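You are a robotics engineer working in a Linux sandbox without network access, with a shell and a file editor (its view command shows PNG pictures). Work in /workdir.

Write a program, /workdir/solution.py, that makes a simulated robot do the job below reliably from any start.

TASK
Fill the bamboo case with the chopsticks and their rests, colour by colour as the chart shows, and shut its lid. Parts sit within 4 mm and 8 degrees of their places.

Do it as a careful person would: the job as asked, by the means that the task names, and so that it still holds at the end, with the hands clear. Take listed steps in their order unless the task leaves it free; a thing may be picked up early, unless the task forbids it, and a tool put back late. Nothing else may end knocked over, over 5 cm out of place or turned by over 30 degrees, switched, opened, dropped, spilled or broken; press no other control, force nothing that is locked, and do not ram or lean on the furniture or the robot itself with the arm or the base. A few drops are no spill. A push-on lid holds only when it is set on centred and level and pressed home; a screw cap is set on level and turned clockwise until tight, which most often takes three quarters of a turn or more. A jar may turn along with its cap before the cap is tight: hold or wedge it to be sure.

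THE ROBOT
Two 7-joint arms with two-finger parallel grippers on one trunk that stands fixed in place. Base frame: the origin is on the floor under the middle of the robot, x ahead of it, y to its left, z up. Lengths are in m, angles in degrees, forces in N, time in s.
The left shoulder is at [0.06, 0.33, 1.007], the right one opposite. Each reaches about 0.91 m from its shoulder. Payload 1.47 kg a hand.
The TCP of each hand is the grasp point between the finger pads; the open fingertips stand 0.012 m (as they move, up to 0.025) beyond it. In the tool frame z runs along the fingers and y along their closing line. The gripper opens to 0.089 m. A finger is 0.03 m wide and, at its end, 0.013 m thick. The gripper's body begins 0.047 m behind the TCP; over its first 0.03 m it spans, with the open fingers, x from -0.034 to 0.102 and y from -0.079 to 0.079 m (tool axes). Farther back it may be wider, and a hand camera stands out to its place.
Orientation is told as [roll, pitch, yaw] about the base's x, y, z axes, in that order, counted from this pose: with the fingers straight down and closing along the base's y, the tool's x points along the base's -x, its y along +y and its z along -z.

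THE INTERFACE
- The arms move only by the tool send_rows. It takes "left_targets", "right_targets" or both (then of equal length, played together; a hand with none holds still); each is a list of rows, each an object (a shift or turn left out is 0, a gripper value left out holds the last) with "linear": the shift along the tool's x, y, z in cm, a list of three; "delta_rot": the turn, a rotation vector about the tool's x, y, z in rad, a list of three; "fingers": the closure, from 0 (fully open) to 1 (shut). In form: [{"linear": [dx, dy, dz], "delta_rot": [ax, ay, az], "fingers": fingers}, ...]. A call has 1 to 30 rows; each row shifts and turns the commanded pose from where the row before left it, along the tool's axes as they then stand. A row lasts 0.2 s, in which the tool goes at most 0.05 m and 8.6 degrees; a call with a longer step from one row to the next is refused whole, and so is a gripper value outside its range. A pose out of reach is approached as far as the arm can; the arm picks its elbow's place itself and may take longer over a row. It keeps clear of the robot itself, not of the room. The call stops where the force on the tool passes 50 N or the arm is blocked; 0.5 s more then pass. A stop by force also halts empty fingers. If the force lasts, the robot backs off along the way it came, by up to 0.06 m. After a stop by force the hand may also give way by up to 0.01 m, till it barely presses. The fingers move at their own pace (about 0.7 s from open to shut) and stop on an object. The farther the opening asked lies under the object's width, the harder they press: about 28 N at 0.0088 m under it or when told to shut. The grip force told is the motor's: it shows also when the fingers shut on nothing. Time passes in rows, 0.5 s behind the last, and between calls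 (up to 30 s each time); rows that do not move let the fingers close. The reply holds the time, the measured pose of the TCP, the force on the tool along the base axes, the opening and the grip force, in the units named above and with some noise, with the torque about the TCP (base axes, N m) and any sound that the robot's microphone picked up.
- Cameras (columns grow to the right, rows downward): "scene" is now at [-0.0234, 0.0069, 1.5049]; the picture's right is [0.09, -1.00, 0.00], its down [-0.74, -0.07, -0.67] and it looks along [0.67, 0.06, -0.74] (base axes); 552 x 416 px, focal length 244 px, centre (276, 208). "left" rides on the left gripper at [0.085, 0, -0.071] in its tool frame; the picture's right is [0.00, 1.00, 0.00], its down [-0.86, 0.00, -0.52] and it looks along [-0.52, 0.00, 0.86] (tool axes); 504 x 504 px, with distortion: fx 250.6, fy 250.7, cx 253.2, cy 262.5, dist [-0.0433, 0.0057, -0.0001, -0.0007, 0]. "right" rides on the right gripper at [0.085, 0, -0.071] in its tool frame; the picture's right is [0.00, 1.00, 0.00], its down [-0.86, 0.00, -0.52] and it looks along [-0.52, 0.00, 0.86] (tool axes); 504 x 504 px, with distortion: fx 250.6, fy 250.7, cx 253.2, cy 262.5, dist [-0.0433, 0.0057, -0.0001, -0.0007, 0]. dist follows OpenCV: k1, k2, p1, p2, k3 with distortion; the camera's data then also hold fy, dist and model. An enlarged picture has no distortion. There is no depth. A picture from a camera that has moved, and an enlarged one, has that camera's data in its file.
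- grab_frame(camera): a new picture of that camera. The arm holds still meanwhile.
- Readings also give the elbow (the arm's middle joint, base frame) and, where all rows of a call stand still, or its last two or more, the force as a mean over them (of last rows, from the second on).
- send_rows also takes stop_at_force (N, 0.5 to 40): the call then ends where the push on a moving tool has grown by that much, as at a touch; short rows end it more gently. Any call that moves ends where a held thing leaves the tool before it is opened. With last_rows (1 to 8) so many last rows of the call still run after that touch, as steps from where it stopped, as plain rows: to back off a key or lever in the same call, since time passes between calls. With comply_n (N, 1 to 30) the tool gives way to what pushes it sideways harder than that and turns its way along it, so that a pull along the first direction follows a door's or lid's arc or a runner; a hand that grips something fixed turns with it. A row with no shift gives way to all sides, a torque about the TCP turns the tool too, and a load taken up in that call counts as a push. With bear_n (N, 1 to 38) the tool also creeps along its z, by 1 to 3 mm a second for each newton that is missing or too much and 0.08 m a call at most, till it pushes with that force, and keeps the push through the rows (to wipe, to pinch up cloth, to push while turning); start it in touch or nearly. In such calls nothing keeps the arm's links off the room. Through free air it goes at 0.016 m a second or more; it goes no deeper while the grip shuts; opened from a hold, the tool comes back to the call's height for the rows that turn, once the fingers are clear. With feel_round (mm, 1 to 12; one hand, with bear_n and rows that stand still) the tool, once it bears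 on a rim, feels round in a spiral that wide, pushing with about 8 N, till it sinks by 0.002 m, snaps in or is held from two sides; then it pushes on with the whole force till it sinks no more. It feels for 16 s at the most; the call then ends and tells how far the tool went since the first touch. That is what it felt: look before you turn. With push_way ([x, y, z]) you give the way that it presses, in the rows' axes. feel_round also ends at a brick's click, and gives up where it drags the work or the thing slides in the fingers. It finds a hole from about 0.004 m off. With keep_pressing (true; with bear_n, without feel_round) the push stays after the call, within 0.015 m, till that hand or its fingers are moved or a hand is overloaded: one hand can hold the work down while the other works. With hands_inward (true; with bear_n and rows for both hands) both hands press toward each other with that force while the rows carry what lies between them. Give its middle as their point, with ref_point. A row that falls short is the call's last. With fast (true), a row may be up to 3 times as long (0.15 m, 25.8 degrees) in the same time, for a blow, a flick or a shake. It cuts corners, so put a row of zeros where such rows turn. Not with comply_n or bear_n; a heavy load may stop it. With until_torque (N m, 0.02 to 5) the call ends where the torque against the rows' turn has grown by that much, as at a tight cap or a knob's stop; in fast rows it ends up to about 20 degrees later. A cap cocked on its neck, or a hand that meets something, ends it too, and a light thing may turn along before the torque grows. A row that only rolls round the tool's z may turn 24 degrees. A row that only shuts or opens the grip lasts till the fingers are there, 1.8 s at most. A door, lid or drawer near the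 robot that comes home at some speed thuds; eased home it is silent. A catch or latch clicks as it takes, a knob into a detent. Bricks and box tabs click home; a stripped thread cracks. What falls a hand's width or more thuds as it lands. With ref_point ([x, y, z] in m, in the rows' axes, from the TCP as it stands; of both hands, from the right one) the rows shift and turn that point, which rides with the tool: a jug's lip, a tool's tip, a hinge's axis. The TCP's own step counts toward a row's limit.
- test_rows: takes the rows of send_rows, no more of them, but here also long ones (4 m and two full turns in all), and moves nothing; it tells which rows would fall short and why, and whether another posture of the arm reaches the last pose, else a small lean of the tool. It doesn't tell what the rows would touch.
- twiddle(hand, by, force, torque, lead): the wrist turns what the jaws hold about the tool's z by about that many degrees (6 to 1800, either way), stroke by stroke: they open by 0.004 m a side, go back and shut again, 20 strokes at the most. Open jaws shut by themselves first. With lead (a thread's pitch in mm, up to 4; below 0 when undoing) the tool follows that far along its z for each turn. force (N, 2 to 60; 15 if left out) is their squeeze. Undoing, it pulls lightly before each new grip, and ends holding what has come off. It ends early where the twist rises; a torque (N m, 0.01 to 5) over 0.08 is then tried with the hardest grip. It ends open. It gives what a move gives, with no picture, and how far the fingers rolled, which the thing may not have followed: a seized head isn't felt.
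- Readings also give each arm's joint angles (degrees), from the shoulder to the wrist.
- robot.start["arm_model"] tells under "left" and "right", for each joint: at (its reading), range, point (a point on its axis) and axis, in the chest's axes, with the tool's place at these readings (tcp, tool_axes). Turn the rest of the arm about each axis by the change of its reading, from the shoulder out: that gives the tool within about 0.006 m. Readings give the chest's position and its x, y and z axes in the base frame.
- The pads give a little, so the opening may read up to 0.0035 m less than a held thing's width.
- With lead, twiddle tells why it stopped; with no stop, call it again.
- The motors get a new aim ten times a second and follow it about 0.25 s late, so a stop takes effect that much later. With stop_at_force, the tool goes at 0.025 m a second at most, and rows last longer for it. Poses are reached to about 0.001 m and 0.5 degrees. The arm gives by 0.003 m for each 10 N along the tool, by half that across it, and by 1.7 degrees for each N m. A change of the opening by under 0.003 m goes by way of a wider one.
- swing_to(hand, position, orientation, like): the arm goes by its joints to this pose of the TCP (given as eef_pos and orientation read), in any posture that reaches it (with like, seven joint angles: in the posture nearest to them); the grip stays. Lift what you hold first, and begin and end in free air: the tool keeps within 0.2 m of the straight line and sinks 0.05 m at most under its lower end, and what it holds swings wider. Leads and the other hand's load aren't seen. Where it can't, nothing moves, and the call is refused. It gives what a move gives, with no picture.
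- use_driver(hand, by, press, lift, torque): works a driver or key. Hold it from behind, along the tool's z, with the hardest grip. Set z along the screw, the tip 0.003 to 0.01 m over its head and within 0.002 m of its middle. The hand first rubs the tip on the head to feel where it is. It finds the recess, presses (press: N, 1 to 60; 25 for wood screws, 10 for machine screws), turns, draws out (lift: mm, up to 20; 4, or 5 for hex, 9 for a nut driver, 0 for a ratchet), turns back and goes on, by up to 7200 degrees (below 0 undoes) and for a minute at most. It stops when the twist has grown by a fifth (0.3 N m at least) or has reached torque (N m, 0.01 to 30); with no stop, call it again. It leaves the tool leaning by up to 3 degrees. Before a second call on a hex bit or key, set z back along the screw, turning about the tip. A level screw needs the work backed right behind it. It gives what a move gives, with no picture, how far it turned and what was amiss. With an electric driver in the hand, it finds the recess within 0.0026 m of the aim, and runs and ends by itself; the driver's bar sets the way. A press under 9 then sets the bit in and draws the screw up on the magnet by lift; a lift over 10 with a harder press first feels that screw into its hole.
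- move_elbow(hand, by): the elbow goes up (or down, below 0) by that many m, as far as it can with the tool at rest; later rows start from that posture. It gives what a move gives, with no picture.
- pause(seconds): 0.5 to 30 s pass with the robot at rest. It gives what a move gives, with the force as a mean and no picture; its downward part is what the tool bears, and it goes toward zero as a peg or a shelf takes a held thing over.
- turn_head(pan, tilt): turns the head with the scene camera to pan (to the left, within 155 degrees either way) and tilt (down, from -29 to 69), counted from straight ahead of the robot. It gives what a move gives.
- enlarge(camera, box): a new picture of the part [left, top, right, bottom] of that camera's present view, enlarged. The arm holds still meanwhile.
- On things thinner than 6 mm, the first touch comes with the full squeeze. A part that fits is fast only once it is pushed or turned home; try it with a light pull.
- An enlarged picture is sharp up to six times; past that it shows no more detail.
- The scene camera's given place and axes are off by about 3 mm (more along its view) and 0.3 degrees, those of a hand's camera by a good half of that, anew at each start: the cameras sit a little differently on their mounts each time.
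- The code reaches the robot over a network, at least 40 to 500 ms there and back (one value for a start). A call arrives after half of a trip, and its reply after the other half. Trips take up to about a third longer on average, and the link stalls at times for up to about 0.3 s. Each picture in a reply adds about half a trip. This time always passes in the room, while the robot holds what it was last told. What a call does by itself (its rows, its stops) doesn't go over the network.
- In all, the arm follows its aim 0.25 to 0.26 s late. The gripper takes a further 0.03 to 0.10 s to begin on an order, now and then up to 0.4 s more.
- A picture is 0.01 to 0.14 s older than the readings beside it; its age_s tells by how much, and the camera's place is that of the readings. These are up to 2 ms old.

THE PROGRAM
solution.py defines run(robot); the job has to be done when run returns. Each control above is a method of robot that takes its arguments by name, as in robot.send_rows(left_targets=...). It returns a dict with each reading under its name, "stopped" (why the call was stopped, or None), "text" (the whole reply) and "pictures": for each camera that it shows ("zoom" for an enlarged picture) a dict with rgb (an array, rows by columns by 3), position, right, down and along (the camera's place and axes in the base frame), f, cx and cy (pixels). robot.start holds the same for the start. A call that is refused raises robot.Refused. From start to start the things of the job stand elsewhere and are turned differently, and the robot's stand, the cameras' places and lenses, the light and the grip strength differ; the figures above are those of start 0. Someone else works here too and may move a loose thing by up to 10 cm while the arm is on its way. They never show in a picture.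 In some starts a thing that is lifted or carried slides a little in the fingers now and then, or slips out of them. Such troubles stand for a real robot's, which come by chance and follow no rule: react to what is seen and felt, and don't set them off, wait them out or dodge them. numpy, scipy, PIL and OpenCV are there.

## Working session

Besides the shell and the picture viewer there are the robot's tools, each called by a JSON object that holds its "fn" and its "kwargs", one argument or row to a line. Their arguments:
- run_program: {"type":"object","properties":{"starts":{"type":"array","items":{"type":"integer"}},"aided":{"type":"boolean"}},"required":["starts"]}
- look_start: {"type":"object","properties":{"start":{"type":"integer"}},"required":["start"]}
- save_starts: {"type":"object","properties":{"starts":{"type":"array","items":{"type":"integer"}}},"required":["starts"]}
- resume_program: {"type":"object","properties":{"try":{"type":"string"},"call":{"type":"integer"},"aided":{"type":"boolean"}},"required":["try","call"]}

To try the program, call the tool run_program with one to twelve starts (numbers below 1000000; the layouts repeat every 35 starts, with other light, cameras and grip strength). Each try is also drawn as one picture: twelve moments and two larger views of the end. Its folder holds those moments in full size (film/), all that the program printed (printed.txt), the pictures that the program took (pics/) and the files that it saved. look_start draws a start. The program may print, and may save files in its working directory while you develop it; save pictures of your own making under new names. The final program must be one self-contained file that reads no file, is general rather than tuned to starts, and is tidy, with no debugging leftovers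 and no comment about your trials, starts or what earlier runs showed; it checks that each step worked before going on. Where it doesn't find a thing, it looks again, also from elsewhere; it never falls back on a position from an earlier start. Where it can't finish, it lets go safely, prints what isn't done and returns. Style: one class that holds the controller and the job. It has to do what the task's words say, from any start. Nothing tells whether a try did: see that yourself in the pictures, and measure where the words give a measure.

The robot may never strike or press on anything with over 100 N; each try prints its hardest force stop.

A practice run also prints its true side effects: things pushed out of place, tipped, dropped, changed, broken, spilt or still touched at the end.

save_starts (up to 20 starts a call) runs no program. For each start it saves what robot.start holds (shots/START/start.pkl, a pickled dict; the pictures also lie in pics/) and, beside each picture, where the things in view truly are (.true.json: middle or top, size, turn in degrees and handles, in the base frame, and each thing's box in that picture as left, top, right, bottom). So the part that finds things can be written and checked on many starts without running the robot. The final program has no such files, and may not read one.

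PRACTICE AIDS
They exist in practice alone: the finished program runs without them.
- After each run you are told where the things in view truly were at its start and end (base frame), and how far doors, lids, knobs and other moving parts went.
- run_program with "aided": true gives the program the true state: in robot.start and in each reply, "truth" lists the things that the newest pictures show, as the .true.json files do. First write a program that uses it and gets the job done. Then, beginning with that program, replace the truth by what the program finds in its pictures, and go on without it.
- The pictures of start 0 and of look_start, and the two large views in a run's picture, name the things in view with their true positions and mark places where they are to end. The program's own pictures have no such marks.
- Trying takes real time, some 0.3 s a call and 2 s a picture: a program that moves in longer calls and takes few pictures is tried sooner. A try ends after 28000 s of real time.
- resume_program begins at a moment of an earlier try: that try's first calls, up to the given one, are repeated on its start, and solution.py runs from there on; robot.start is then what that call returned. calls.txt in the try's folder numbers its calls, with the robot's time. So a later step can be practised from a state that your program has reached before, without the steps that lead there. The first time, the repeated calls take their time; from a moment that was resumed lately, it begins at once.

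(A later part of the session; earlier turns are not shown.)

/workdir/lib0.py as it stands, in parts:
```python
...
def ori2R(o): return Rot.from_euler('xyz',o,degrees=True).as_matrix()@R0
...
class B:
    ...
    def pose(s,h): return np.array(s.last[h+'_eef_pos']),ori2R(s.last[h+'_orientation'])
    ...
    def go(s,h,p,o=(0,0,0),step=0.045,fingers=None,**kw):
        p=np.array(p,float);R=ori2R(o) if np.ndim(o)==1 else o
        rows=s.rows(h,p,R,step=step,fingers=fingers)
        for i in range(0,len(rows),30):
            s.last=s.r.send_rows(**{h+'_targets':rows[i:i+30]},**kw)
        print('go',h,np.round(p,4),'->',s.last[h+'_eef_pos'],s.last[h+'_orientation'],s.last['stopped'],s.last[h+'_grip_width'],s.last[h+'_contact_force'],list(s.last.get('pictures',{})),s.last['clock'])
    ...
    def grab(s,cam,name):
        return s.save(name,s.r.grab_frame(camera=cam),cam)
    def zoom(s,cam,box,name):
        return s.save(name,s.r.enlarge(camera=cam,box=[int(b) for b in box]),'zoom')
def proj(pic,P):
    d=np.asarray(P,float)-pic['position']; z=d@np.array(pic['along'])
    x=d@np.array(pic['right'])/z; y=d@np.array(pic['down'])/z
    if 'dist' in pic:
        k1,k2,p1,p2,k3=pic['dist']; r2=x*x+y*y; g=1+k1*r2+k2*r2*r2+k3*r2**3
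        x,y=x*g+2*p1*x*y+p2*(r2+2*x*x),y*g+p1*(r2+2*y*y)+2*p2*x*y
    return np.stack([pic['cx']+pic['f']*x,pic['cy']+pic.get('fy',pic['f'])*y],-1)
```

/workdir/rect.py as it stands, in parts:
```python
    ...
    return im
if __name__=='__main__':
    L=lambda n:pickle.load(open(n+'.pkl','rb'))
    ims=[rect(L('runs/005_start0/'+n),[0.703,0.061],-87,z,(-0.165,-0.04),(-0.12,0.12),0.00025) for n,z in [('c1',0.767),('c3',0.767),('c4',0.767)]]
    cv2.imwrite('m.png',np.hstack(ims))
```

View /workdir/m.png

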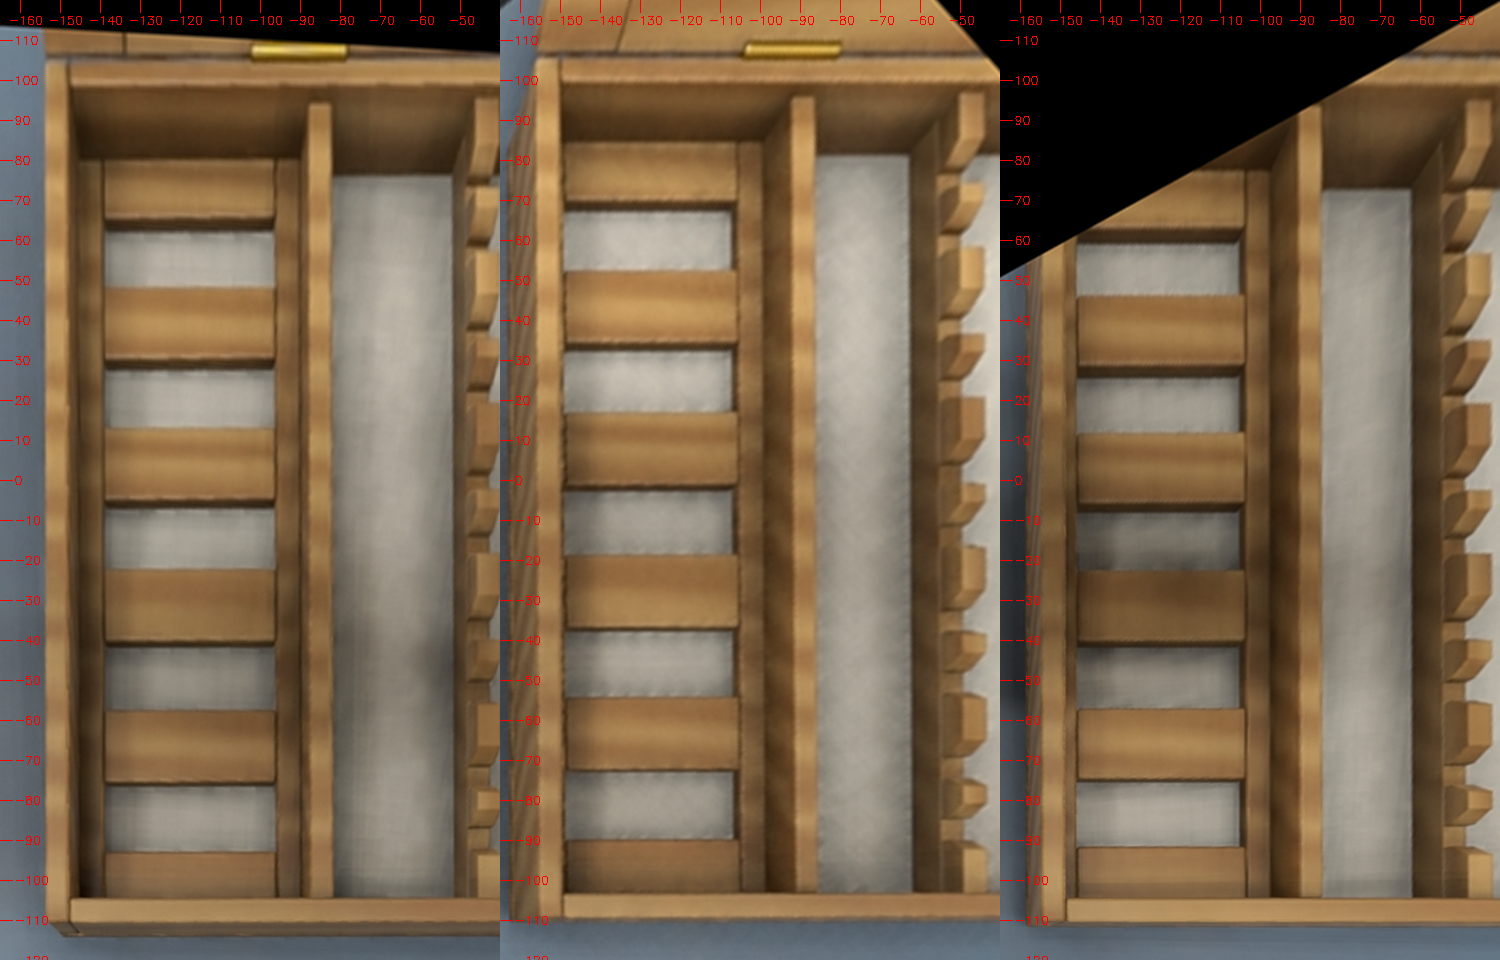

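```bash
cd /workdir; cat lib0.py > solution.py; cat >> solution.py <<'E'
def RX(a): return Rot.from_euler('x',a,degrees=True).as_matrix()
def RY(a): return Rot.from_euler('y',a,degrees=True).as_matrix()
def run(robot):
    b=B(robot)
    def wait(t=0.8): b.last=robot.pause(seconds=t)
    def hz(name,box=(100,40,404,344),h='left'):
        wait(); b.zoom(h,box,name); p,R=b.pose(h)
        pickle.dump((p,R,b.last[h+'_grip_width'],b.last[h+'_joint angles']),open(name+'_pose.pkl','wb'))
    b.go('right',[0.35,-0.40,1.07])
    b.go('left',[0.46,0.15,1.0]); hz('d0',(0,0,504,504))
    b.go('left',[0.45,0.25,0.86]); hz('d1')
    b.go('left',[0.45,0.06,0.86]); hz('d2')
    b.go('left',[0.45,0.15,0.87],[0,0,45]); hz('d3')
    b.go('left',[0.45,0.20,0.84],[0,0,90]); hz('d4'); hz('d4z',(190,150,316,276))
    b.go('left',[0.45,0.14,0.82],RX(30)@ori2R([0,0,90])); hz('d5'); hz('d5z',(200,170,306,276))
    b.go('left',[0.45,0.06,0.84],[0,0,90]); hz('d6')
    b.go('left',[0.43,0.1,0.88],[0,0,90]); b.go('left',[0.43,0.1,0.88],[0,0,180]); b.go('left',[0.43,0.1,0.88],[0,0,270]);
    b.go('left',[0.45,0.10,0.84],[0,0,270]); hz('d7')
    b.go('left',[0.45,0.25,0.84],[0,0,270]); hz('d8')
    b.go('left',[0.45,0.12,0.82],RX(-30)@ori2R([0,0,270])); hz('d9'); hz('d9z',(200,170,306,276))
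    b.go('left',[0.45,0.40,0.95],[0,0,270]);
    b.go('left',[0.60,0.42,0.90],RX(-45)@ori2R([0,0,270])); hz('e1',(0,0,504,504)); hz('e1z',(150,100,354,304))
    b.go('left',[0.60,0.50,0.92],RX(-60)@ori2R([0,0,270])); hz('e2',(0,0,504,504))
    b.go('left',[0.60,0.45,0.90],[0,0,270]); hz('r1')
    b.go('left',[0.43,0.37,0.82],[0,0,270]); hz('r2')
    b.go('left',[0.43,0.42,0.90],[0,0,180]);b.go('left',[0.43,0.42,0.90],[0,0,90]); b.go('left',[0.43,0.42,0.90],[0,0,0]);
    b.go('left',[0.60,0.405,0.86],[0,0,0]); hz('r3')
    b.go('left',[0.53,0.405,0.80],RY(-20)@ori2R([0,0,0])); hz('r4');hz('r4z',(200,170,306,276))
    b.go('left',[0.43,0.36,0.80],RY(-30)@ori2R([0,0,0])); 
    b.go('left',[0.40,0.36,0.79],RY(-30)@ori2R([0,0,0])); hz('r5')
    b.go('left',[0.40,0.6,1.0])
    pic=b.grab('scene','s0'); u=proj(pic,[0.53,0.152,0.83]); r=75
    b.zoom('scene',[u[0]-r,u[1]-r*.7536,u[0]+r,u[1]+r*.7536],'s1')
E
```

```text
(no output)
```

{"fn": "run_program", "kwargs": {
  "starts": [28],
  "aided": true
}}

```text
start 28: the program ran to its end; ended at 96 s after 73 calls; force stops 0; side effects: none; picture: runs/006_start28/film.png
truly, at the start (base frame, m): bamboo case middle [0.498, 0.152, 0.753], turned -92.0 degrees; red chopstick rest middle [0.427, -0.06, 0.748], turned -162.0 degrees; red chopstick middle [0.6, 0.433, 0.758], turned 0.0 degrees; red chopstick middle [0.6, -0.135, 0.758], turned 180.0 degrees; yellow chopstick rest middle [0.404, 0.509, 0.748], turned 168.0 degrees; yellow chopstick middle [0.6, 0.377, 0.758], turned 0.0 degrees; yellow chopstick middle [0.6, -0.191, 0.758], turned 180.0 degrees; green chopstick rest middle [0.392, -0.174, 0.748], turned -105.0 degrees; green chopstick middle [0.6, 0.461, 0.758], turned 0.0 degrees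; green chopstick middle [0.6, -0.163, 0.758], turned 180.0 degrees; blue chopstick rest middle [0.432, 0.36, 0.748], turned 87.0 degrees; blue chopstick middle [0.6, 0.349, 0.758], turned 0.0 degrees; blue chopstick middle [0.6, -0.107, 0.758], turned 180.0 degrees; black chopstick rest middle [0.444, -0.152, 0.748], turned 52.0 degrees; black chopstick middle [0.6, 0.405, 0.758], turned 0.0 degrees; black chopstick middle [0.6, -0.079, 0.758], turned 180.0 degrees
truly, at the end (base frame, m): bamboo case middle [0.498, 0.152, 0.753], turned -92.0 degrees; red chopstick rest middle [0.427, -0.06, 0.748], turned -162.0 degrees; red chopstick middle [0.6, 0.433, 0.758], turned 0.0 degrees; red chopstick middle [0.6, -0.135, 0.758], turned 180.0 degrees; yellow chopstick rest middle [0.404, 0.509, 0.748], turned 168.0 degrees; yellow chopstick middle [0.6, 0.377, 0.758], turned 0.0 degrees; yellow chopstick middle [0.6, -0.191, 0.758], turned 180.0 degrees; green chopstick rest middle [0.392, -0.174, 0.748], turned -105.0 degrees; green chopstick middle [0.6, 0.461, 0.758], turned 0.0 degrees; green chopstick middle [0.6, -0.163, 0.758], turned 180.0 degrees; blue chopstick rest middle [0.432, 0.36, 0.748], turned 87.0 degrees; blue chopstick middle [0.6, 0.349, 0.758], turned 0.0 degrees; blue chopstick middle [0.6, -0.107, 0.758], turned 180.0 degrees; black chopstick rest middle [0.444, -0.152, 0.748], turned 52.0 degrees; black chopstick middle [0.6, 0.405, 0.758], turned 0.0 degrees; black chopstick middle [0.6, -0.079, 0.758], turned 180.0 degrees
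 left [0.45 0.15 0.87] -> [0.4504, 0.151, 0.872] [-0.1, 0.3, 45.2] None 0.0886 [0.3, -0.6, -0.1] [] 13.8
go left [0.45 0.2  0.84] -> [0.45, 0.2004, 0.8416] [0.1, -0.1, 89.9] None 0.0886 [1.0, -0.1, -0.6] [] 17.6
go left [0.45 0.14 0.82] -> [0.4512, 0.1396, 0.8203] [-0.1, -29.9, 90.3] None 0.0886 [0.5, -0.2, 0.6] [] 23.0
go left [0.45 0.06 0.84] -> [0.4499, 0.0602, 0.8369] [0.0, -0.6, 90.0] None 0.0886 [1.0, -0.2, -0.9] [] 28.4
go left [0.43 0.1  0.88] -> [0.4293, 0.0994, 0.8801] [0.1, 0.2, 90.0] None 0.0886 [-0.3, 1.0, 0.9] [] 31.5
go left [0.43 0.1  0.88] -> [0.43, 0.1004, 0.8812] [0.1, 0.1, 179.8] None 0.0886 [0.5, -0.2, -0.2] [] 34.6
go left [0.43 0.1  0.88] -> [0.4294, 0.1003, 0.8795] [0.1, 0.1, -89.6] None 0.0886 [0.2, -0.2, -0.7] [] 37.8
go left [0.45 0.1  0.84] -> [0.4487, 0.1002, 0.8391] [-0.4, 0.0, -90.3] None 0.0886 [-0.1, -0.4, 0.3] [] 38.8
go left [0.45 0.25 0.84] -> [0.4527, 0.2489, 0.8397] [0.3, 0.1, -89.8] None 0.0886 [0.0, -0.2, -0.7] [] 43.0
go left [0.45 0.12 0.82] -> [0.4496, 0.1187, 0.8199] [-0.1, -29.8, -90.2] None 0.0886 [0.0, -0.2, 0.0] [] 46.4
go left [0.45 0.4  0.95] -> [0.4492, 0.4042, 0.95] [-0.1, -0.1, -89.5] None 0.0886 [0.4, 1.1, -0.2] [] 53.1
go left [0.6  0.42 0.9 ] -> [0.6004, 0.4177, 0.9009] [0.2, -44.6, -90.6] None 0.0886 [-0.6, 1.3, 0.5] [] 55.2
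go left [0.6  0.5  0.92] -> [0.5997, 0.4996, 0.9197] [0.2, -60.0, -89.8] None 0.0886 [-0.5, 0.8, -0.1] [] 60.2
go left [0.6  0.45 0.9 ] -> [0.5995, 0.451, 0.9016] [0.3, 0.1, -90.0] None 0.0886 [0.5, -0.6, 0.1] [] 64.6
go left [0.43 0.37 0.82] -> [0.4292, 0.3675, 0.8212] [-0.1, -0.1, -90.0] None 0.0886 [0.0, 0.1, -0.4] [] 68.4
go left [0.43 0.42 0.9 ] -> [0.4308, 0.4212, 0.8991] [0.2, 0.3, 179.8] None 0.0886 [0.5, -0.4, 0.4] [] 73.4
go left [0.43 0.42 0.9 ] -> [0.4303, 0.4204, 0.9002] [0.2, 0.0, 90.2] None 0.0886 [-0.1, 0.0, -0.5] [] 76.5
go left [0.43 0.42 0.9 ] -> [0.4299, 0.4197, 0.8996] [0.0, -0.1, 0.1] None 0.0886 [-0.3, 0.0, -0.3] [] 79.7
go left [0.6   0.405 0.86 ] -> [0.6015, 0.4062, 0.861] [0.0, 0.3, 0.2] None 0.0886 [0.9, 0.5, -0.1] [] 81.2
go left [0.53  0.405 0.8  ] -> [0.5288, 0.4049, 0.7989] [0.0, -20.0, -0.2] None 0.0886 [-0.3, 0.0, 0.2] [] 84.5
go left [0.43 0.36 0.8 ] -> [0.4323, 0.3623, 0.7986] [0.1, -30.0, -0.1] None 0.0886 [-0.7, -0.2, -0.5] [] 90.4
go left [0.4  0.36 0.79] -> [0.3981, 0.3579, 0.7906] [0.1, -30.0, -0.1] None 0.0886 [-1.1, 0.3, 0.2] [] 91.5
go left [0.4 0.6 1. ] -> [0.3995, 0.601, 1.0027] [-0.5, -0.6, -0.2] None 0.0886 [0.2, -0.7, -0.8] [] 95.7
```

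```bash
cd /workdir; python3 -c "
import cv2,numpy as np
r='runs/006_start28/'
ims=[cv2.imread(r+n+'.png') for n in ['d0','d5','d5z','d9z','e1','e1z','r2','r4z','r5']]
cv2.imwrite('m.png',np.vstack([np.hstack(ims[:3]),np.hstack(ims[3:6]),np.hstack(ims[6:])]))"
```

```text
(no output)
```

View /workdir/m.png

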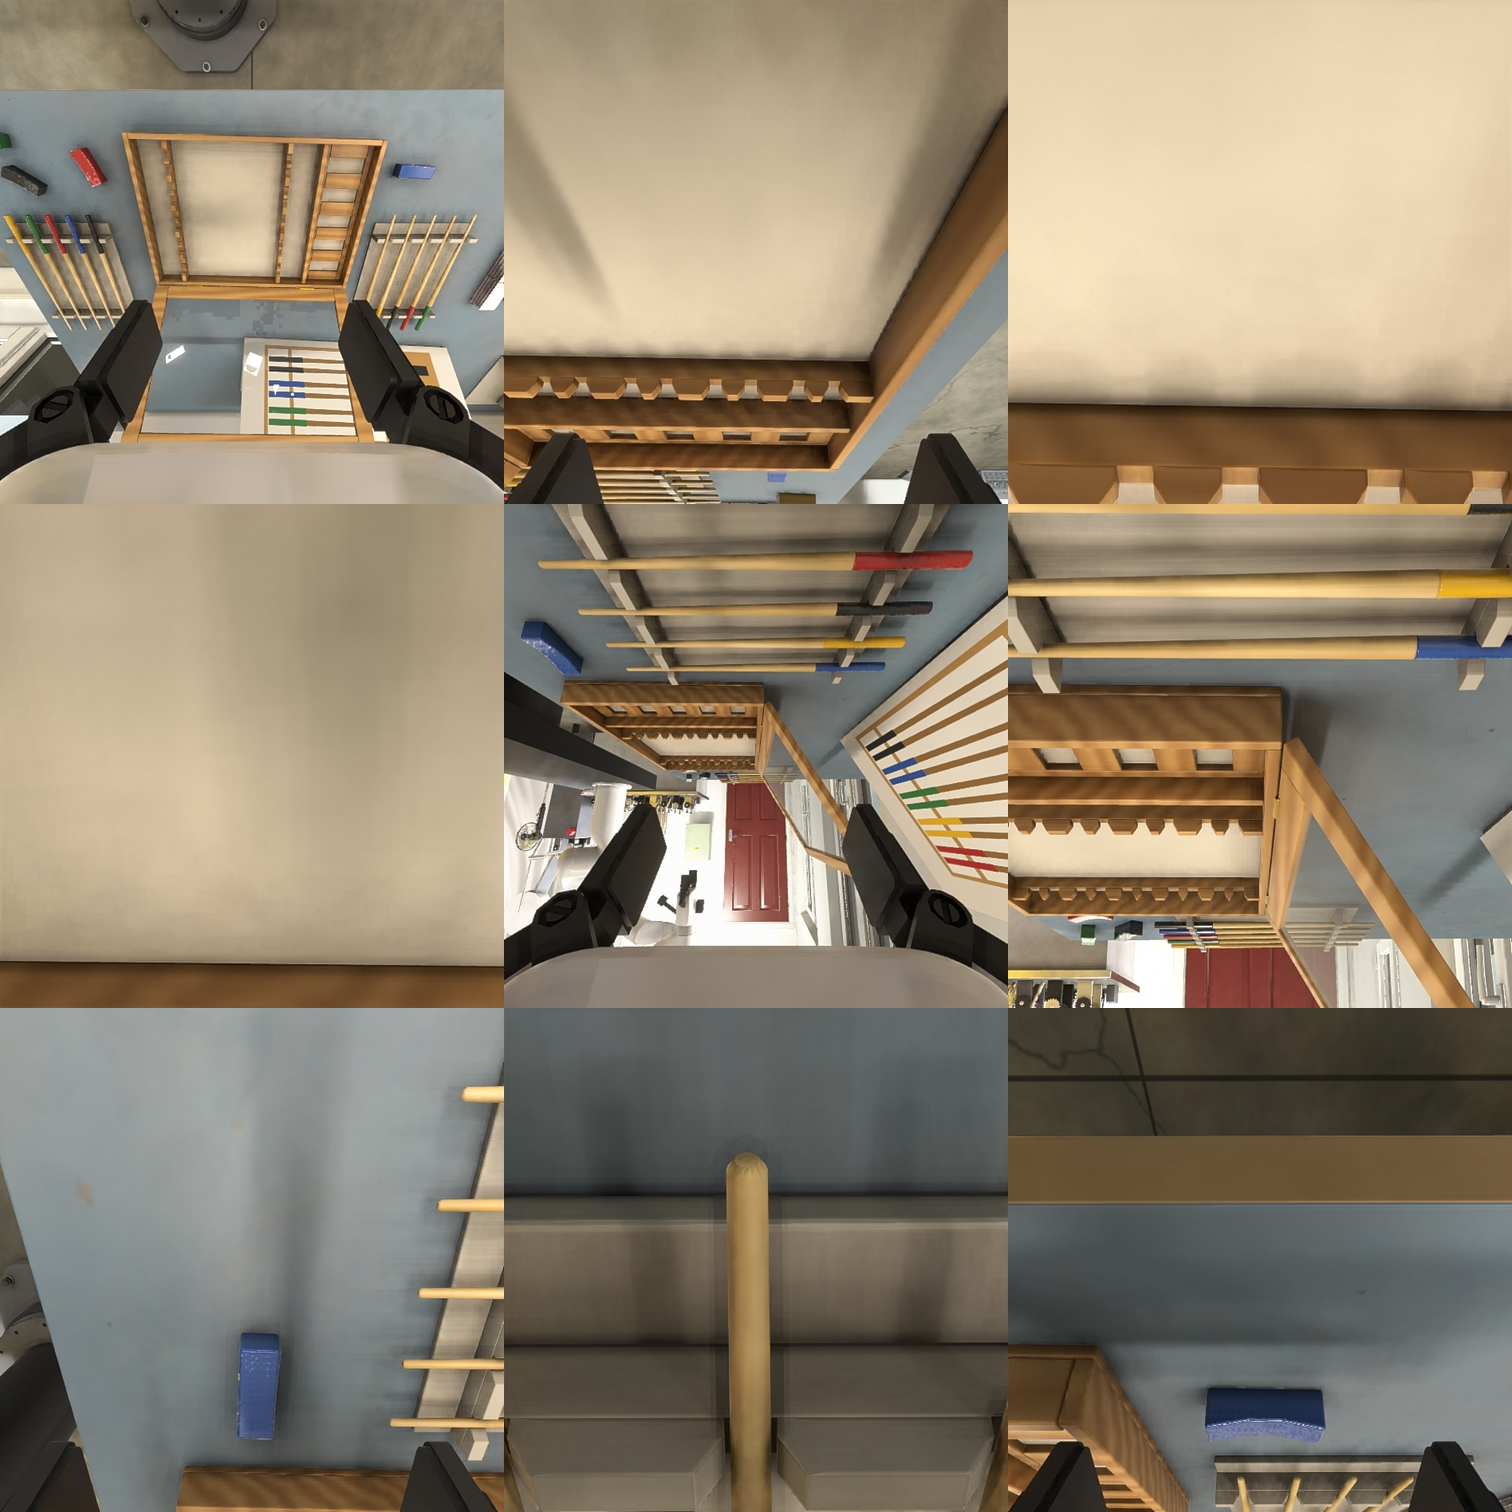

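```bash
cd /workdir; cat > meas.py <<'E'
import pickle,cv2,numpy as np
from lib0 import *
from scipy.optimize import least_squares
from scipy.ndimage import map_coordinates
L=lambda n:pickle.load(open(n+'.pkl','rb'))
def corr(pic,d):
    q=dict(pic); A=np.stack([pic['right'],pic['down'],pic['along']],1)
    q['position']=pic['position']+A@d[:3]; A=A@Rot.from_rotvec(d[3:]).as_matrix()
    q['right'],q['down'],q['along']=A.T; return q
def c2w(c,P):
    a=np.radians(c[2]);P=np.asarray(P,float)
    return np.stack([c[0]+P[...,0]*np.cos(a)-P[...,1]*np.sin(a),c[1]+P[...,0]*np.sin(a)+P[...,1]*np.cos(a),P[...,2]+0.74],-1)
def w2c(c,P):
    a=np.radians(c[2]);d=np.asarray(P,float)-[c[0],c[1],0.74]
    return np.stack([d[...,0]*np.cos(a)+d[...,1]*np.sin(a),-d[...,0]*np.sin(a)+d[...,1]*np.cos(a),d[...,2]],-1)
G0=dict(W=153,D=107,t=6,H=26.5,F=5,d0=-91,d1=-85,dH=23,r0=-50,r1=-44,s0=102,s1=108,rH=14,tH=23,pH=9,p0=-143,p1=-96,pw=9.5,pitch=38,lid=122,LL=214,Lw=18,Lt=8,hv=107,hz=27)
def model(g):
    E=[];B=[]
    W,D,t,H,F=g['W'],g['D'],g['t'],g['H'],g['F']
    def loop(u0,u1,v0,v1,z):
        E.extend([((u0,v0,z),(u1,v0,z)),((u1,v0,z),(u1,v1,z)),((u1,v1,z),(u0,v1,z)),((u0,v1,z),(u0,v0,z))])
    loop(-W,W,-D,D,H); E.pop(2); loop(-W+t,W-t,-D+t,D-t,H); loop(-W,W,-D,D,0)
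    B+= [(-W,-W+t,-D,D,0,H),(W-t,W,-D,D,0,H),(-W,W,-D,-D+t,0,H),(-W,W,D-t,D,0,H),(-W,W,-D,D,0,F)]
    Di=D-t
    for a,b in [(g['d1'],g['r0']),(g['r1'],g['s0']),(g['s1'],W-t)]: loop(a,b,-Di,Di,F)
    loop(g['d0'],g['d1'],-Di,Di,g['dH']); B.append((g['d0'],g['d1'],-D,D,0,g['dH']))
    B.append((g['r0'],g['r1'],-D,D,0,g['tH']));B.append((g['s0'],g['s1'],-D,D,0,g['tH']))
    ed=[-Di]
    for k in range(-2,3):
        v=k*g['pitch']; loop(g['p0'],g['p1'],v-g['pw'],v+g['pw'],g['pH']);loop(g['p0'],g['p1'],v-g['pw'],v+g['pw'],F); ed+=[v-g['pw'],v+g['pw']]
    ed.append(Di)
    for a,b in zip(ed[::2],ed[1::2]): B.append((-W,g['d0'],a,b,0,g['pH']))
    B+=[(-W,g['p0'],-D,D,0,g['pH']),(g['p1'],g['d0'],-D,D,0,g['pH'])]
    a=np.radians(g['lid'])
    def lp(u,s,n): return (u,g['hv']-s*np.cos(a)+n*np.sin(a),g['hz']+s*np.sin(a)+n*np.cos(a))
    for sg in (-1,1):
        for u in (W,W-g['Lw']):
            for n in (0,g['Lt']): E.append((lp(sg*u,25,n),lp(sg*u,g['LL']-25,n)))
    for s in (g['Lw'],g['LL']-g['Lw'],g['LL']): E.append((lp(-W+25,s,0),lp(W-25,s,0)))
    return np.array(E,float)/1000,np.array(B,float)/1000
def visible(P,C,B):
    d=C-P; lo=B[:,::2]+1e-4; hi=B[:,1::2]-1e-4
    t0=(lo[None]-P[:,None])/d[:,None]; t1=(hi[None]-P[:,None])/d[:,None]
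    a=np.minimum(t0,t1).max(2); b=np.maximum(t0,t1).min(2)
    return ~((b>a)&(b>0.004)).any(1)
def search(img,u,n,r,tn):
    s=np.arange(-r-1,r+1.01,0.5); prof=0
    for o in (-2,0,2):
        q=u[:,None]+s[None,:,None]*n[:,None]+o*tn[:,None]-0.5
        prof=prof+cv2.remap(img,q[...,0].astype('f4'),q[...,1].astype('f4'),cv2.INTER_LINEAR)/3
    g=np.linalg.norm(prof[:,4:]-prof[:,:-4],axis=2); s=s[2:-2]
    k=(g*np.exp(-0.5*(s/r)**2)).argmax(1).clip(1,len(s)-2); i=np.arange(len(u))
    a,b,c=g[i,k-1],g[i,k],g[i,k+1]; ok=(b>=a)&(b>=c)
    return s[k]+0.5*np.clip(0.5*(a-c)/np.minimum(a-2*b+c,-1e-6),-1,1),b*ok
def fit(pics,c0,g,free,its=(10,7,5,3,3,2)):
    x=np.r_[c0,np.zeros(6),[g[k] for k in free]]
    imgs=[cv2.GaussianBlur(p['rgb'].astype('f4'),(0,0),0.6) for p in pics]
    fr=np.linspace(0.08,0.92,14)
    def pts(x):
        E,B=model({**g,**dict(zip(free,x[9:]))}); return (E[:,None,0]+fr[None,:,None]*(E[:,None,1]-E[:,None,0])).reshape(-1,3),np.repeat(E[:,1]-E[:,0],len(fr),0),B
    for r in its:
        P,T,B=pts(x); M=[]
        for p,im in zip(pics,imgs):
            q=corr(p,x[3:9]); Pw=c2w(x,P); u=proj(q,Pw); tn=proj(q,c2w(x,P+1e-3*T))-u; tn/=np.linalg.norm(tn,axis=1)[:,None]+1e-12; n=tn[:,::-1]*[1,-1]
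            ok=visible(P,w2c(x,q['position']),B)&((Pw-q['position'])@q['along']>0.03)&(u>12).all(1)&(u[:,0]<im.shape[1]-12)&(u[:,1]<im.shape[0]-12)
            idx=np.where(ok)[0]
            if len(idx)==0: M.append((idx,u[idx],n[idx])); continue
            off,st=search(im,u[idx],n[idx],r,tn[idx]); k=st>14; idx=idx[k]
            M.append((idx,u[idx]+off[k,None]*n[idx],n[idx]))
        x0=x.copy()
        def res(x):
            P=c2w(x,pts(x)[0])
            return np.concatenate([((proj(corr(p,x[3:9]),P[i])-m)*n).sum(1) for p,(i,m,n) in zip(pics,M)]+[x[3:6]/0.005,x[6:9]/0.01,(x[9:]-x0[9:])*0.3])
        s=least_squares(res,x,loss='cauchy',f_scale=r/4,x_scale='jac'); x=s.x
        print(r,len(s.fun),np.median(abs(s.fun)).round(2),x[:3].round(4),(x[3:6]*1000).round(2),np.degrees(x[6:9]).round(2))
    print({k:round(float(v),2) for k,v in zip(free,x[9:])})
    return x,{**g,**dict(zip(free,x[9:]))}
def draw(p,x,g,sc=1.5):
    E,B=model(g);fr=np.linspace(0,1,25);P=(E[:,None,0]+fr[None,:,None]*(E[:,None,1]-E[:,None,0])).reshape(-1,3)
    q=corr(p,x[3:9]); ok=visible(P,w2c(x,q['position']),B)&((c2w(x,P)-q['position'])@q['along']>0.03)
    im=cv2.resize(p['rgb'][:,:,::-1],None,fx=sc,fy=sc,interpolation=cv2.INTER_CUBIC)
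    for u in proj(q,c2w(x,P[ok]))*sc-0.5:
        if abs(u).max()<5000: cv2.circle(im,tuple(np.round(u*16).astype(int)),12,(255,0,0),-1,cv2.LINE_AA,4)
    return im
if __name__=='__main__':
    names=['d0','d1','d2','d3','d4','d5','d6','d7','d8','d9','e1z']
    pics=[L('runs/006_start28/'+n) for n in names]
    x,g=fit(pics,[0.498,0.152,-92],G0,list(G0))
    pickle.dump((x,g),open('fit28.pkl','wb'))
    ims=[draw(pics[i],x,g) for i in (0,1,6,10)]
    cv2.imwrite('m.png',np.vstack([np.hstack(ims[:2]),np.hstack(ims[2:])]))
E
python3 meas.py
```

```text
10 2788 1.1 [  0.4976   0.1516 -91.7197] [-0.3   1.82  1.58] [0.22 0.36 0.18]
7 2953 0.83 [  0.4977   0.1517 -91.5842] [-0.3   2.05  1.74] [0.19 0.39 0.12]
5 2828 0.56 [  0.4977   0.1517 -91.5459] [0.17 1.81 1.74] [0.1  0.26 0.02]
3 2741 0.35 [  0.4975   0.1517 -91.5492] [0.8  1.77 2.32] [ 0.12  0.07 -0.03]
3 2919 0.32 [  0.4974   0.1516 -91.566 ] [1.24 1.56 2.93] [ 0.12 -0.05 -0.03]
2 2637 0.26 [  0.4974   0.1516 -91.5349] [1.38 1.6  3.04] [ 0.1  -0.08 -0.07]
{'W': 152.44, 'D': 106.51, 't': 5.65, 'H': 26.63, 'F': 5.96, 'd0': -86.46, 'd1': -86.28, 'dH': 22.55, 'r0': -45.66, 'r1': -38.5, 's0': 104.18, 's1': 107.24, 'rH': 14.0, 'tH': 23.0, 'pH': 6.02, 'p0': -139.12, 'p1': -93.81, 'pw': 8.61, 'pitch': 37.87, 'lid': 120.13, 'LL': 209.2, 'Lw': 17.52, 'Lt': 6.34, 'hv': 113.43, 'hz': 25.09}
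```

View /workdir/m.png

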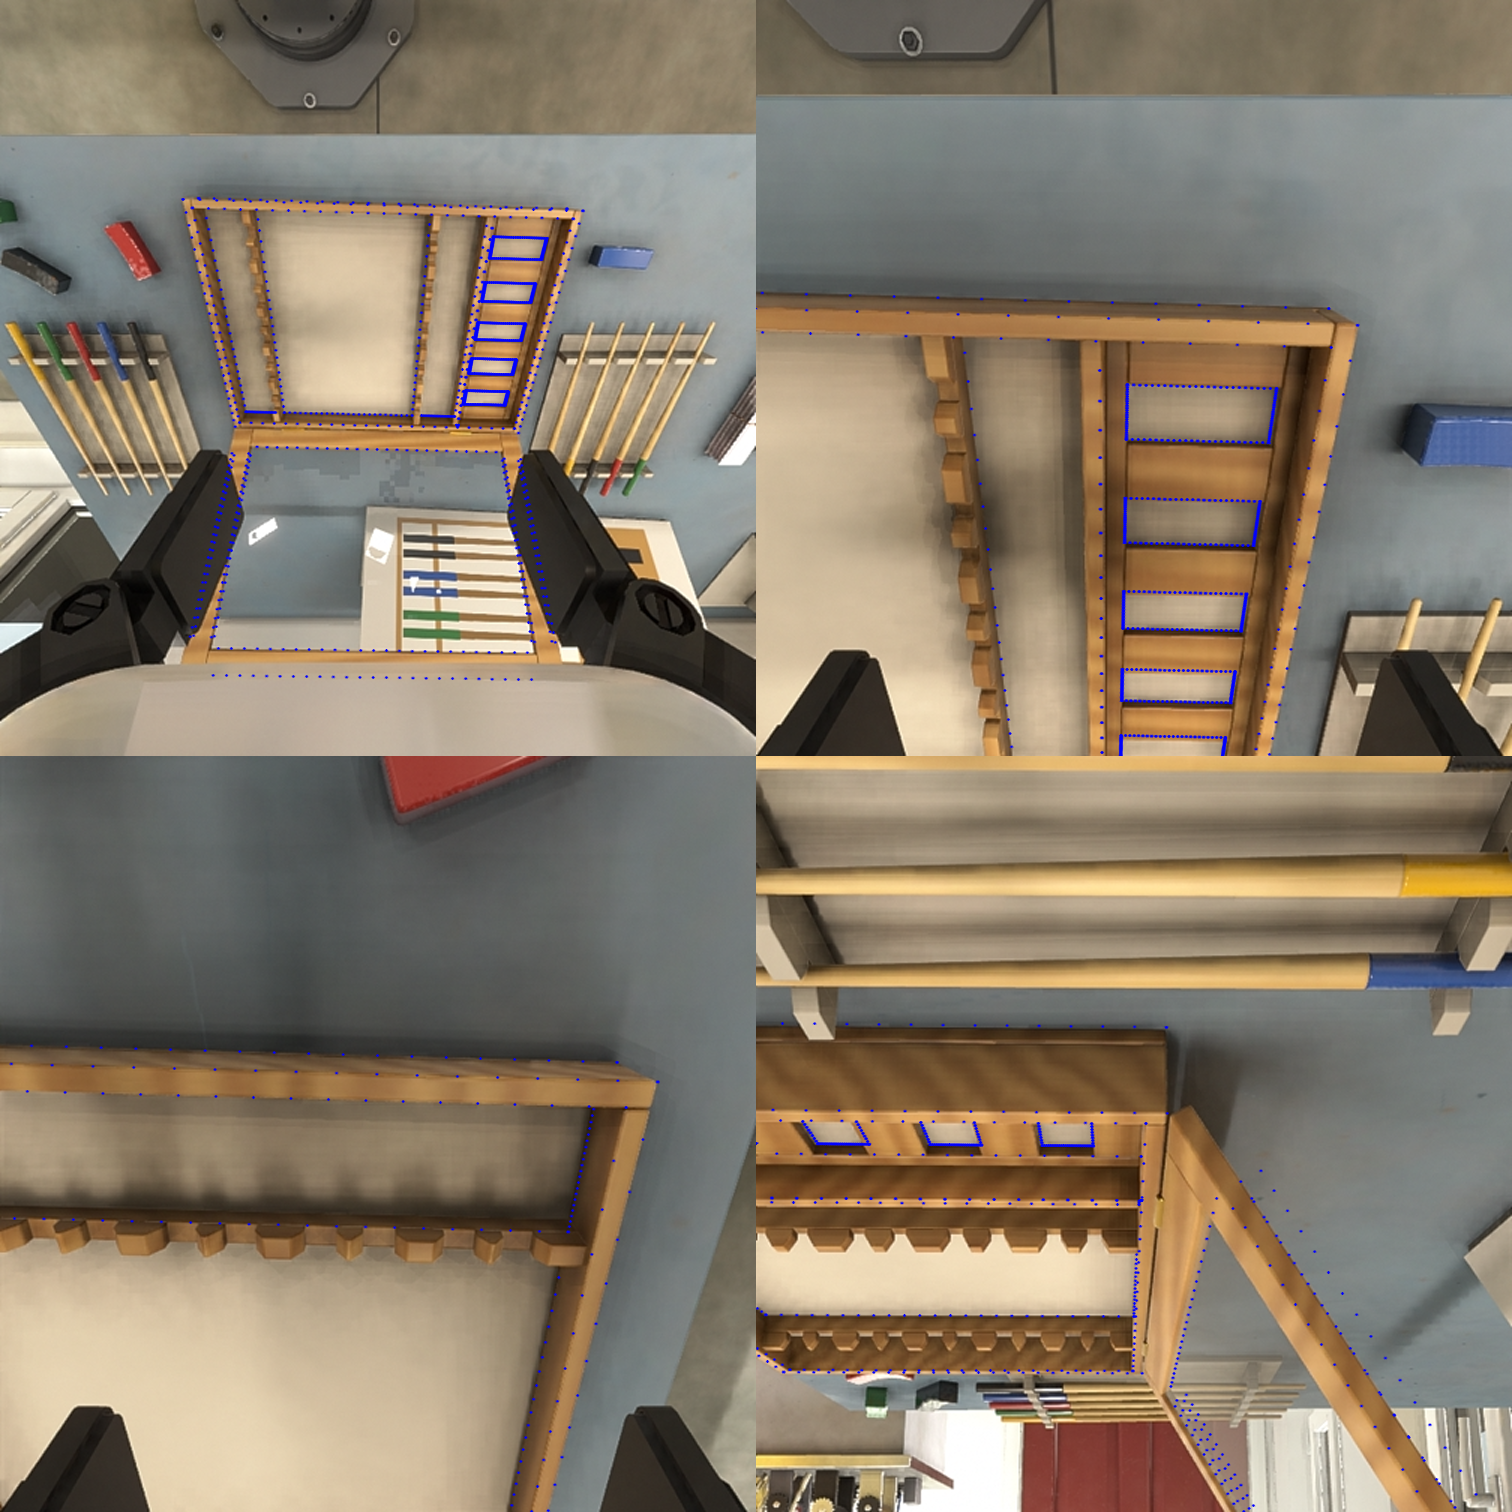

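```bash
cd /workdir; cat > meas2.py <<'E'
from meas import *
names=['d0','d1','d2','d3','d4','d5','d6','d7','d8','d9','e1z']
pics=[L('runs/006_start28/'+n) for n in names]
g=dict(G0,W=153,D=107,t=6,H=27,F=5.5,d0=-91,d1=-85.5,dH=23,r0=-45,r1=-39,s0=104,s1=110,pH=9.5,p0=-140,p1=-94,pw=9,lid=120,hv=108,hz=27,LL=214,Lt=8)
x,g=fit(pics,[0.4975,0.1517,-91.55],g,[],its=(8,5,3,3,2))
x,g=fit(pics,x[:3],g,[k for k in g if k not in('W','D')],its=(4,3,2,2,1.5))
pickle.dump((x,g),open('fit28.pkl','wb'))
def sect(p,f,ar,br,res):
    a=np.arange(ar[0],ar[1],res);b=np.arange(br[1],br[0],-res);A,B=np.meshgrid(a,b)
    m=(proj(corr(p,x[3:9]),c2w(x,np.stack(np.broadcast_arrays(*f(A,B)),-1)/1000))-0.5).astype('f4')
    im=cv2.remap(p['rgb'],m[...,0],m[...,1],cv2.INTER_CUBIC)[:,:,::-1].copy()
    im=cv2.normalize(im,None,0,300,cv2.NORM_MINMAX)
    for t in np.arange(np.ceil(ar[0]/5)*5,ar[1],5):
        X=int(round((t-ar[0])/res)); cv2.line(im,(X,0),(X,8),(255,0,0),1); cv2.putText(im,'%d'%t,(X-8,20),0,0.35,(255,0,0),1)
    for t in np.arange(np.ceil(br[0]/5)*5,br[1],5):
        Y=int(round((br[1]-t)/res)); cv2.line(im,(0,Y),(im.shape[1],Y),(255,100,0),1) if 0 else cv2.line(im,(0,Y),(8,Y),(255,0,0),1); cv2.putText(im,'%d'%t,(10,Y+4),0,0.35,(255,0,0),1)
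    return im
if __name__=='__main__':
    P=dict(zip(names,pics))
    ims=[sect(P['d5'],lambda a,b:(g['r1'],a,b),(-105,20),(0,30),0.085),
         sect(P['d9'],lambda a,b:(g['s0'],a,b),(-105,20),(0,30),0.085),
         sect(P['e1z'],lambda a,b:(-153,a,b),(50,175),(-3,70),0.085)]
    cv2.imwrite('m.png',np.vstack(ims))
E
python3 meas2.py
```

```text
8 2770 0.77 [  0.4974   0.1516 -91.4715] [0.52 1.89 1.6 ] [ 0.18  0.13 -0.01]
5 2699 0.54 [  0.4974   0.1516 -91.5018] [0.74 2.07 1.85] [0.2  0.08 0.  ]
3 2387 0.45 [  0.4973   0.1515 -91.5273] [0.85 1.94 2.04] [ 0.17  0.04 -0.  ]
3 2425 0.44 [  0.4974   0.1515 -91.5418] [0.89 1.9  2.12] [0.16 0.03 0.02]
2 2089 0.38 [  0.4973   0.1514 -91.5715] [0.99 1.81 2.19] [ 0.15 -0.    0.02]
{}
4 2204 0.37 [  0.4973   0.1515 -91.5712] [0.38 1.56 1.36] [0.09 0.12 0.03]
3 2405 0.27 [  0.4973   0.1516 -91.554 ] [0.49 1.74 1.67] [0.11 0.11 0.01]
2 2176 0.23 [  0.4973   0.1516 -91.5464] [0.58 1.77 1.81] [ 0.12  0.09 -0.  ]
2 2200 0.22 [  0.4973   0.1516 -91.5491] [0.6  1.79 1.75] [ 0.11  0.09 -0.01]
1.5 1925 0.17 [  0.4972   0.1516 -91.5498] [0.62 1.8  1.8 ] [ 0.12  0.08 -0.01]
{'t': 5.94, 'H': 26.74, 'F': 5.58, 'd0': -90.91, 'd1': -84.84, 'dH': 24.77, 'r0': -44.99, 'r1': -38.74, 's0': 104.89, 's1': 107.23, 'rH': 14.0, 'tH': 23.0, 'pH': 9.5, 'p0': -140.12, 'p1': -93.55, 'pw': 9.25, 'pitch': 37.98, 'lid': 120.12, 'LL': 211.81, 'Lw': 19.86, 'Lt': 6.42, 'hv': 107.79, 'hz': 28.01}
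```

View /workdir/m.png

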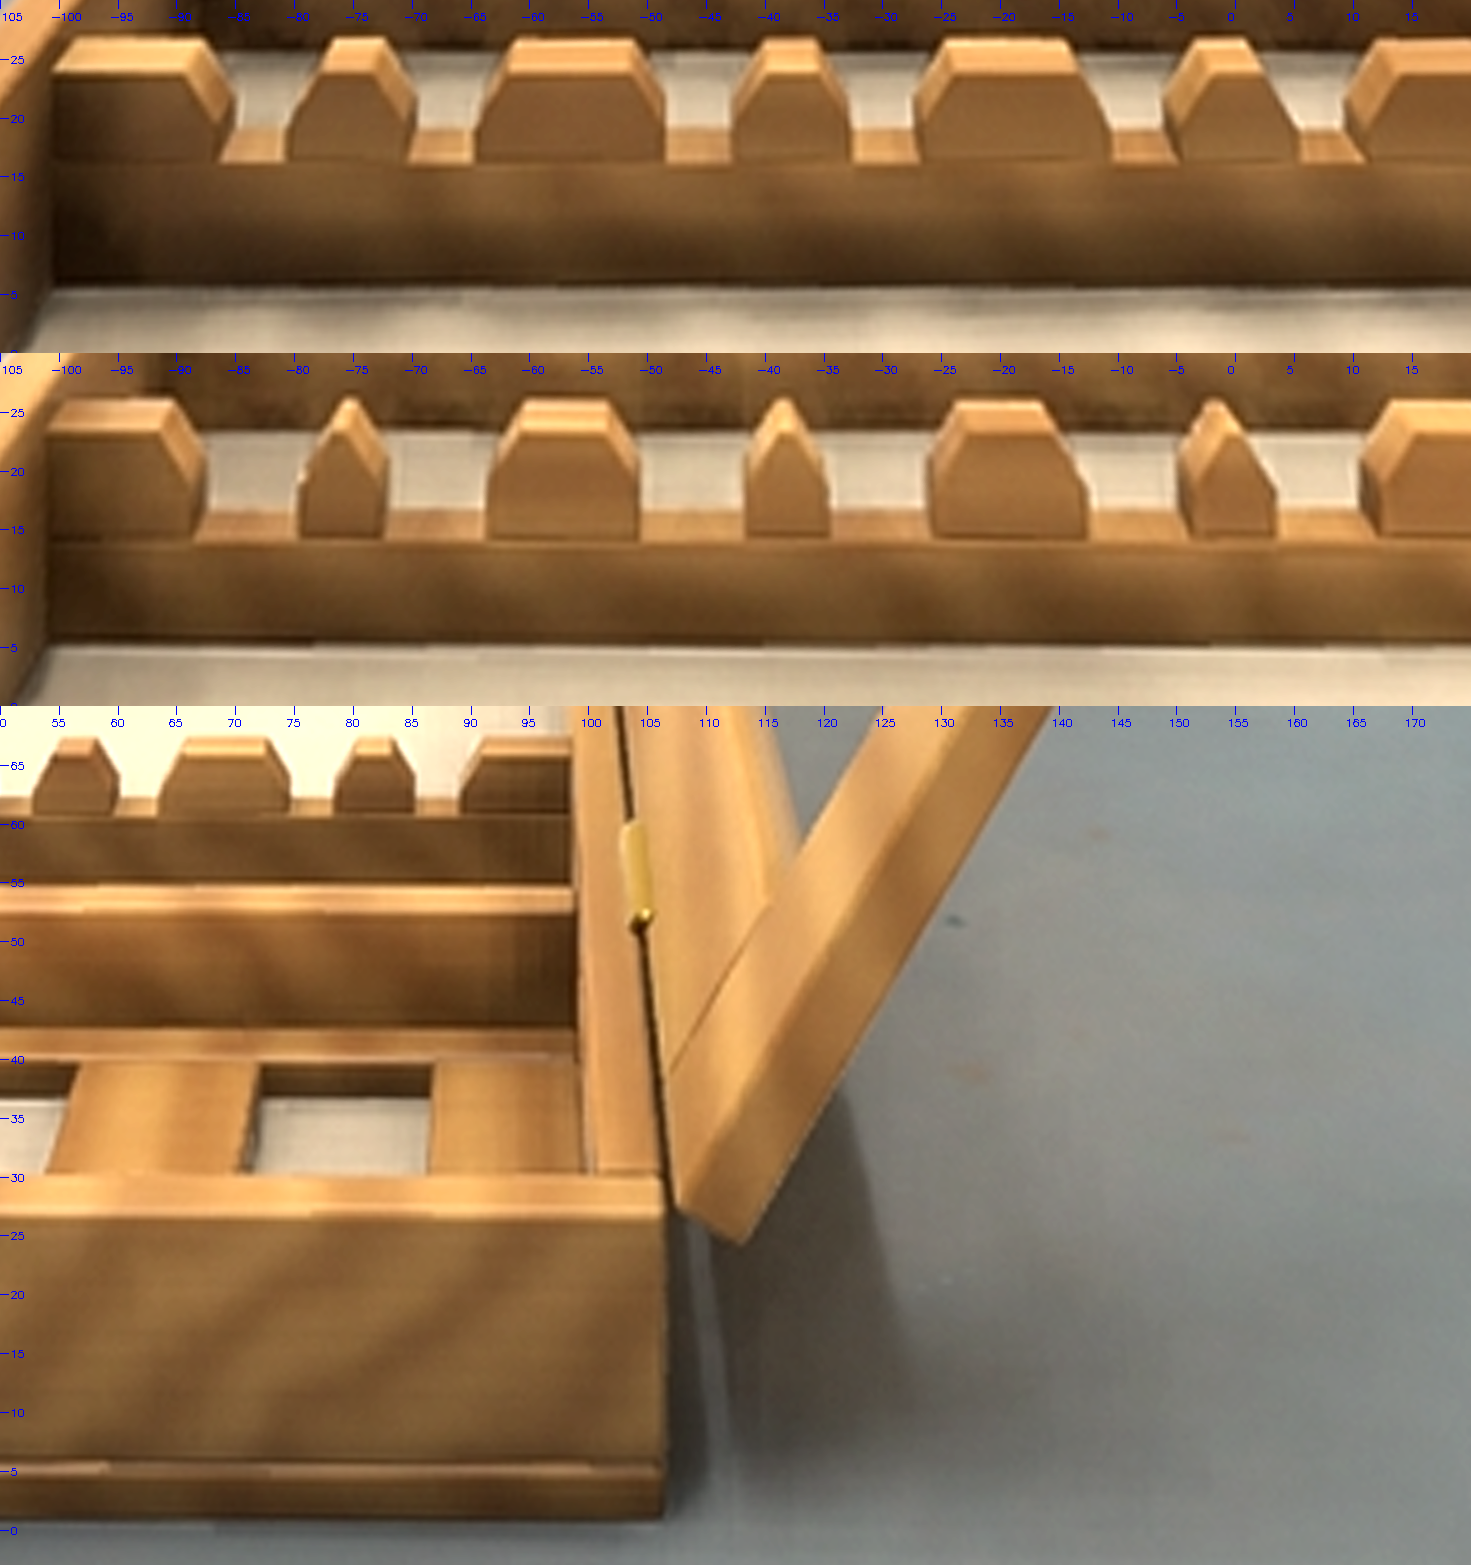

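```bash
cd /workdir; cat > meas3.py <<'E'
from meas import *
def sect(p,f,ar,br,res,step=10,gain=1):
    a=np.arange(ar[0],ar[1],res);b=np.arange(br[1],br[0],-res);A,B=np.meshgrid(a,b)
    m=(proj(p,f(A,B))-0.5).astype('f4')
    im=cv2.remap(p['rgb'],m[...,0],m[...,1],cv2.INTER_CUBIC)[:,:,::-1].copy()
    im=(255*(im/255)**gain).astype('u1')
    for t in np.arange(np.ceil(ar[0]/step)*step,ar[1],step):
        X=int(round((t-ar[0])/res)); cv2.line(im,(X,0),(X,8),(255,0,0),1); cv2.putText(im,'%d'%t,(X-8,20),0,0.35,(0,0,255),1)
    for t in np.arange(np.ceil(br[0]/step)*step,br[1],step):
        Y=int(round((br[1]-t)/res)); cv2.line(im,(0,Y),(8,Y),(255,0,0),1); cv2.putText(im,'%d'%t,(10,Y+4),0,0.35,(0,0,255),1)
    return im
S=lambda *a:np.stack(np.broadcast_arrays(*a),-1)/1000
if __name__=='__main__':
    def g(n,f,ar,br,res,step=10):
        p,R,w,j=L('runs/005_start0/'+n+'_pose'); return sect(L('runs/005_start0/'+n),lambda a,b:p+f(a,b)@R.T,ar,br,res,step,0.6)
    r1=np.hstack([g('gA90',lambda a,b:S(7,b,a),(-110,40),(-90,90),0.25),g('gB',lambda a,b:S(b,0,a),(-160,40),(-90,90),0.25)])
    r2=np.hstack([g('gAw',lambda a,b:S(0,b,a),(-320,30),(-150,150),0.5,20),g('gBw',lambda a,b:S(b,0,a),(-320,30),(-150,150),0.5,20)])
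    cv2.imwrite('m.png',np.vstack([r1,r2]))
    print(L('runs/005_start0/gAw_pose')[3],L('runs/005_start0/gBw_pose')[3])
E
python3 meas3.py
```

```text
[40.5, -21.7, -10.3, 149.2, 107.4, 63.5, -175.3] [43.3, -21.5, -12.7, 148.9, 107.5, 63.0, -85.4]
```

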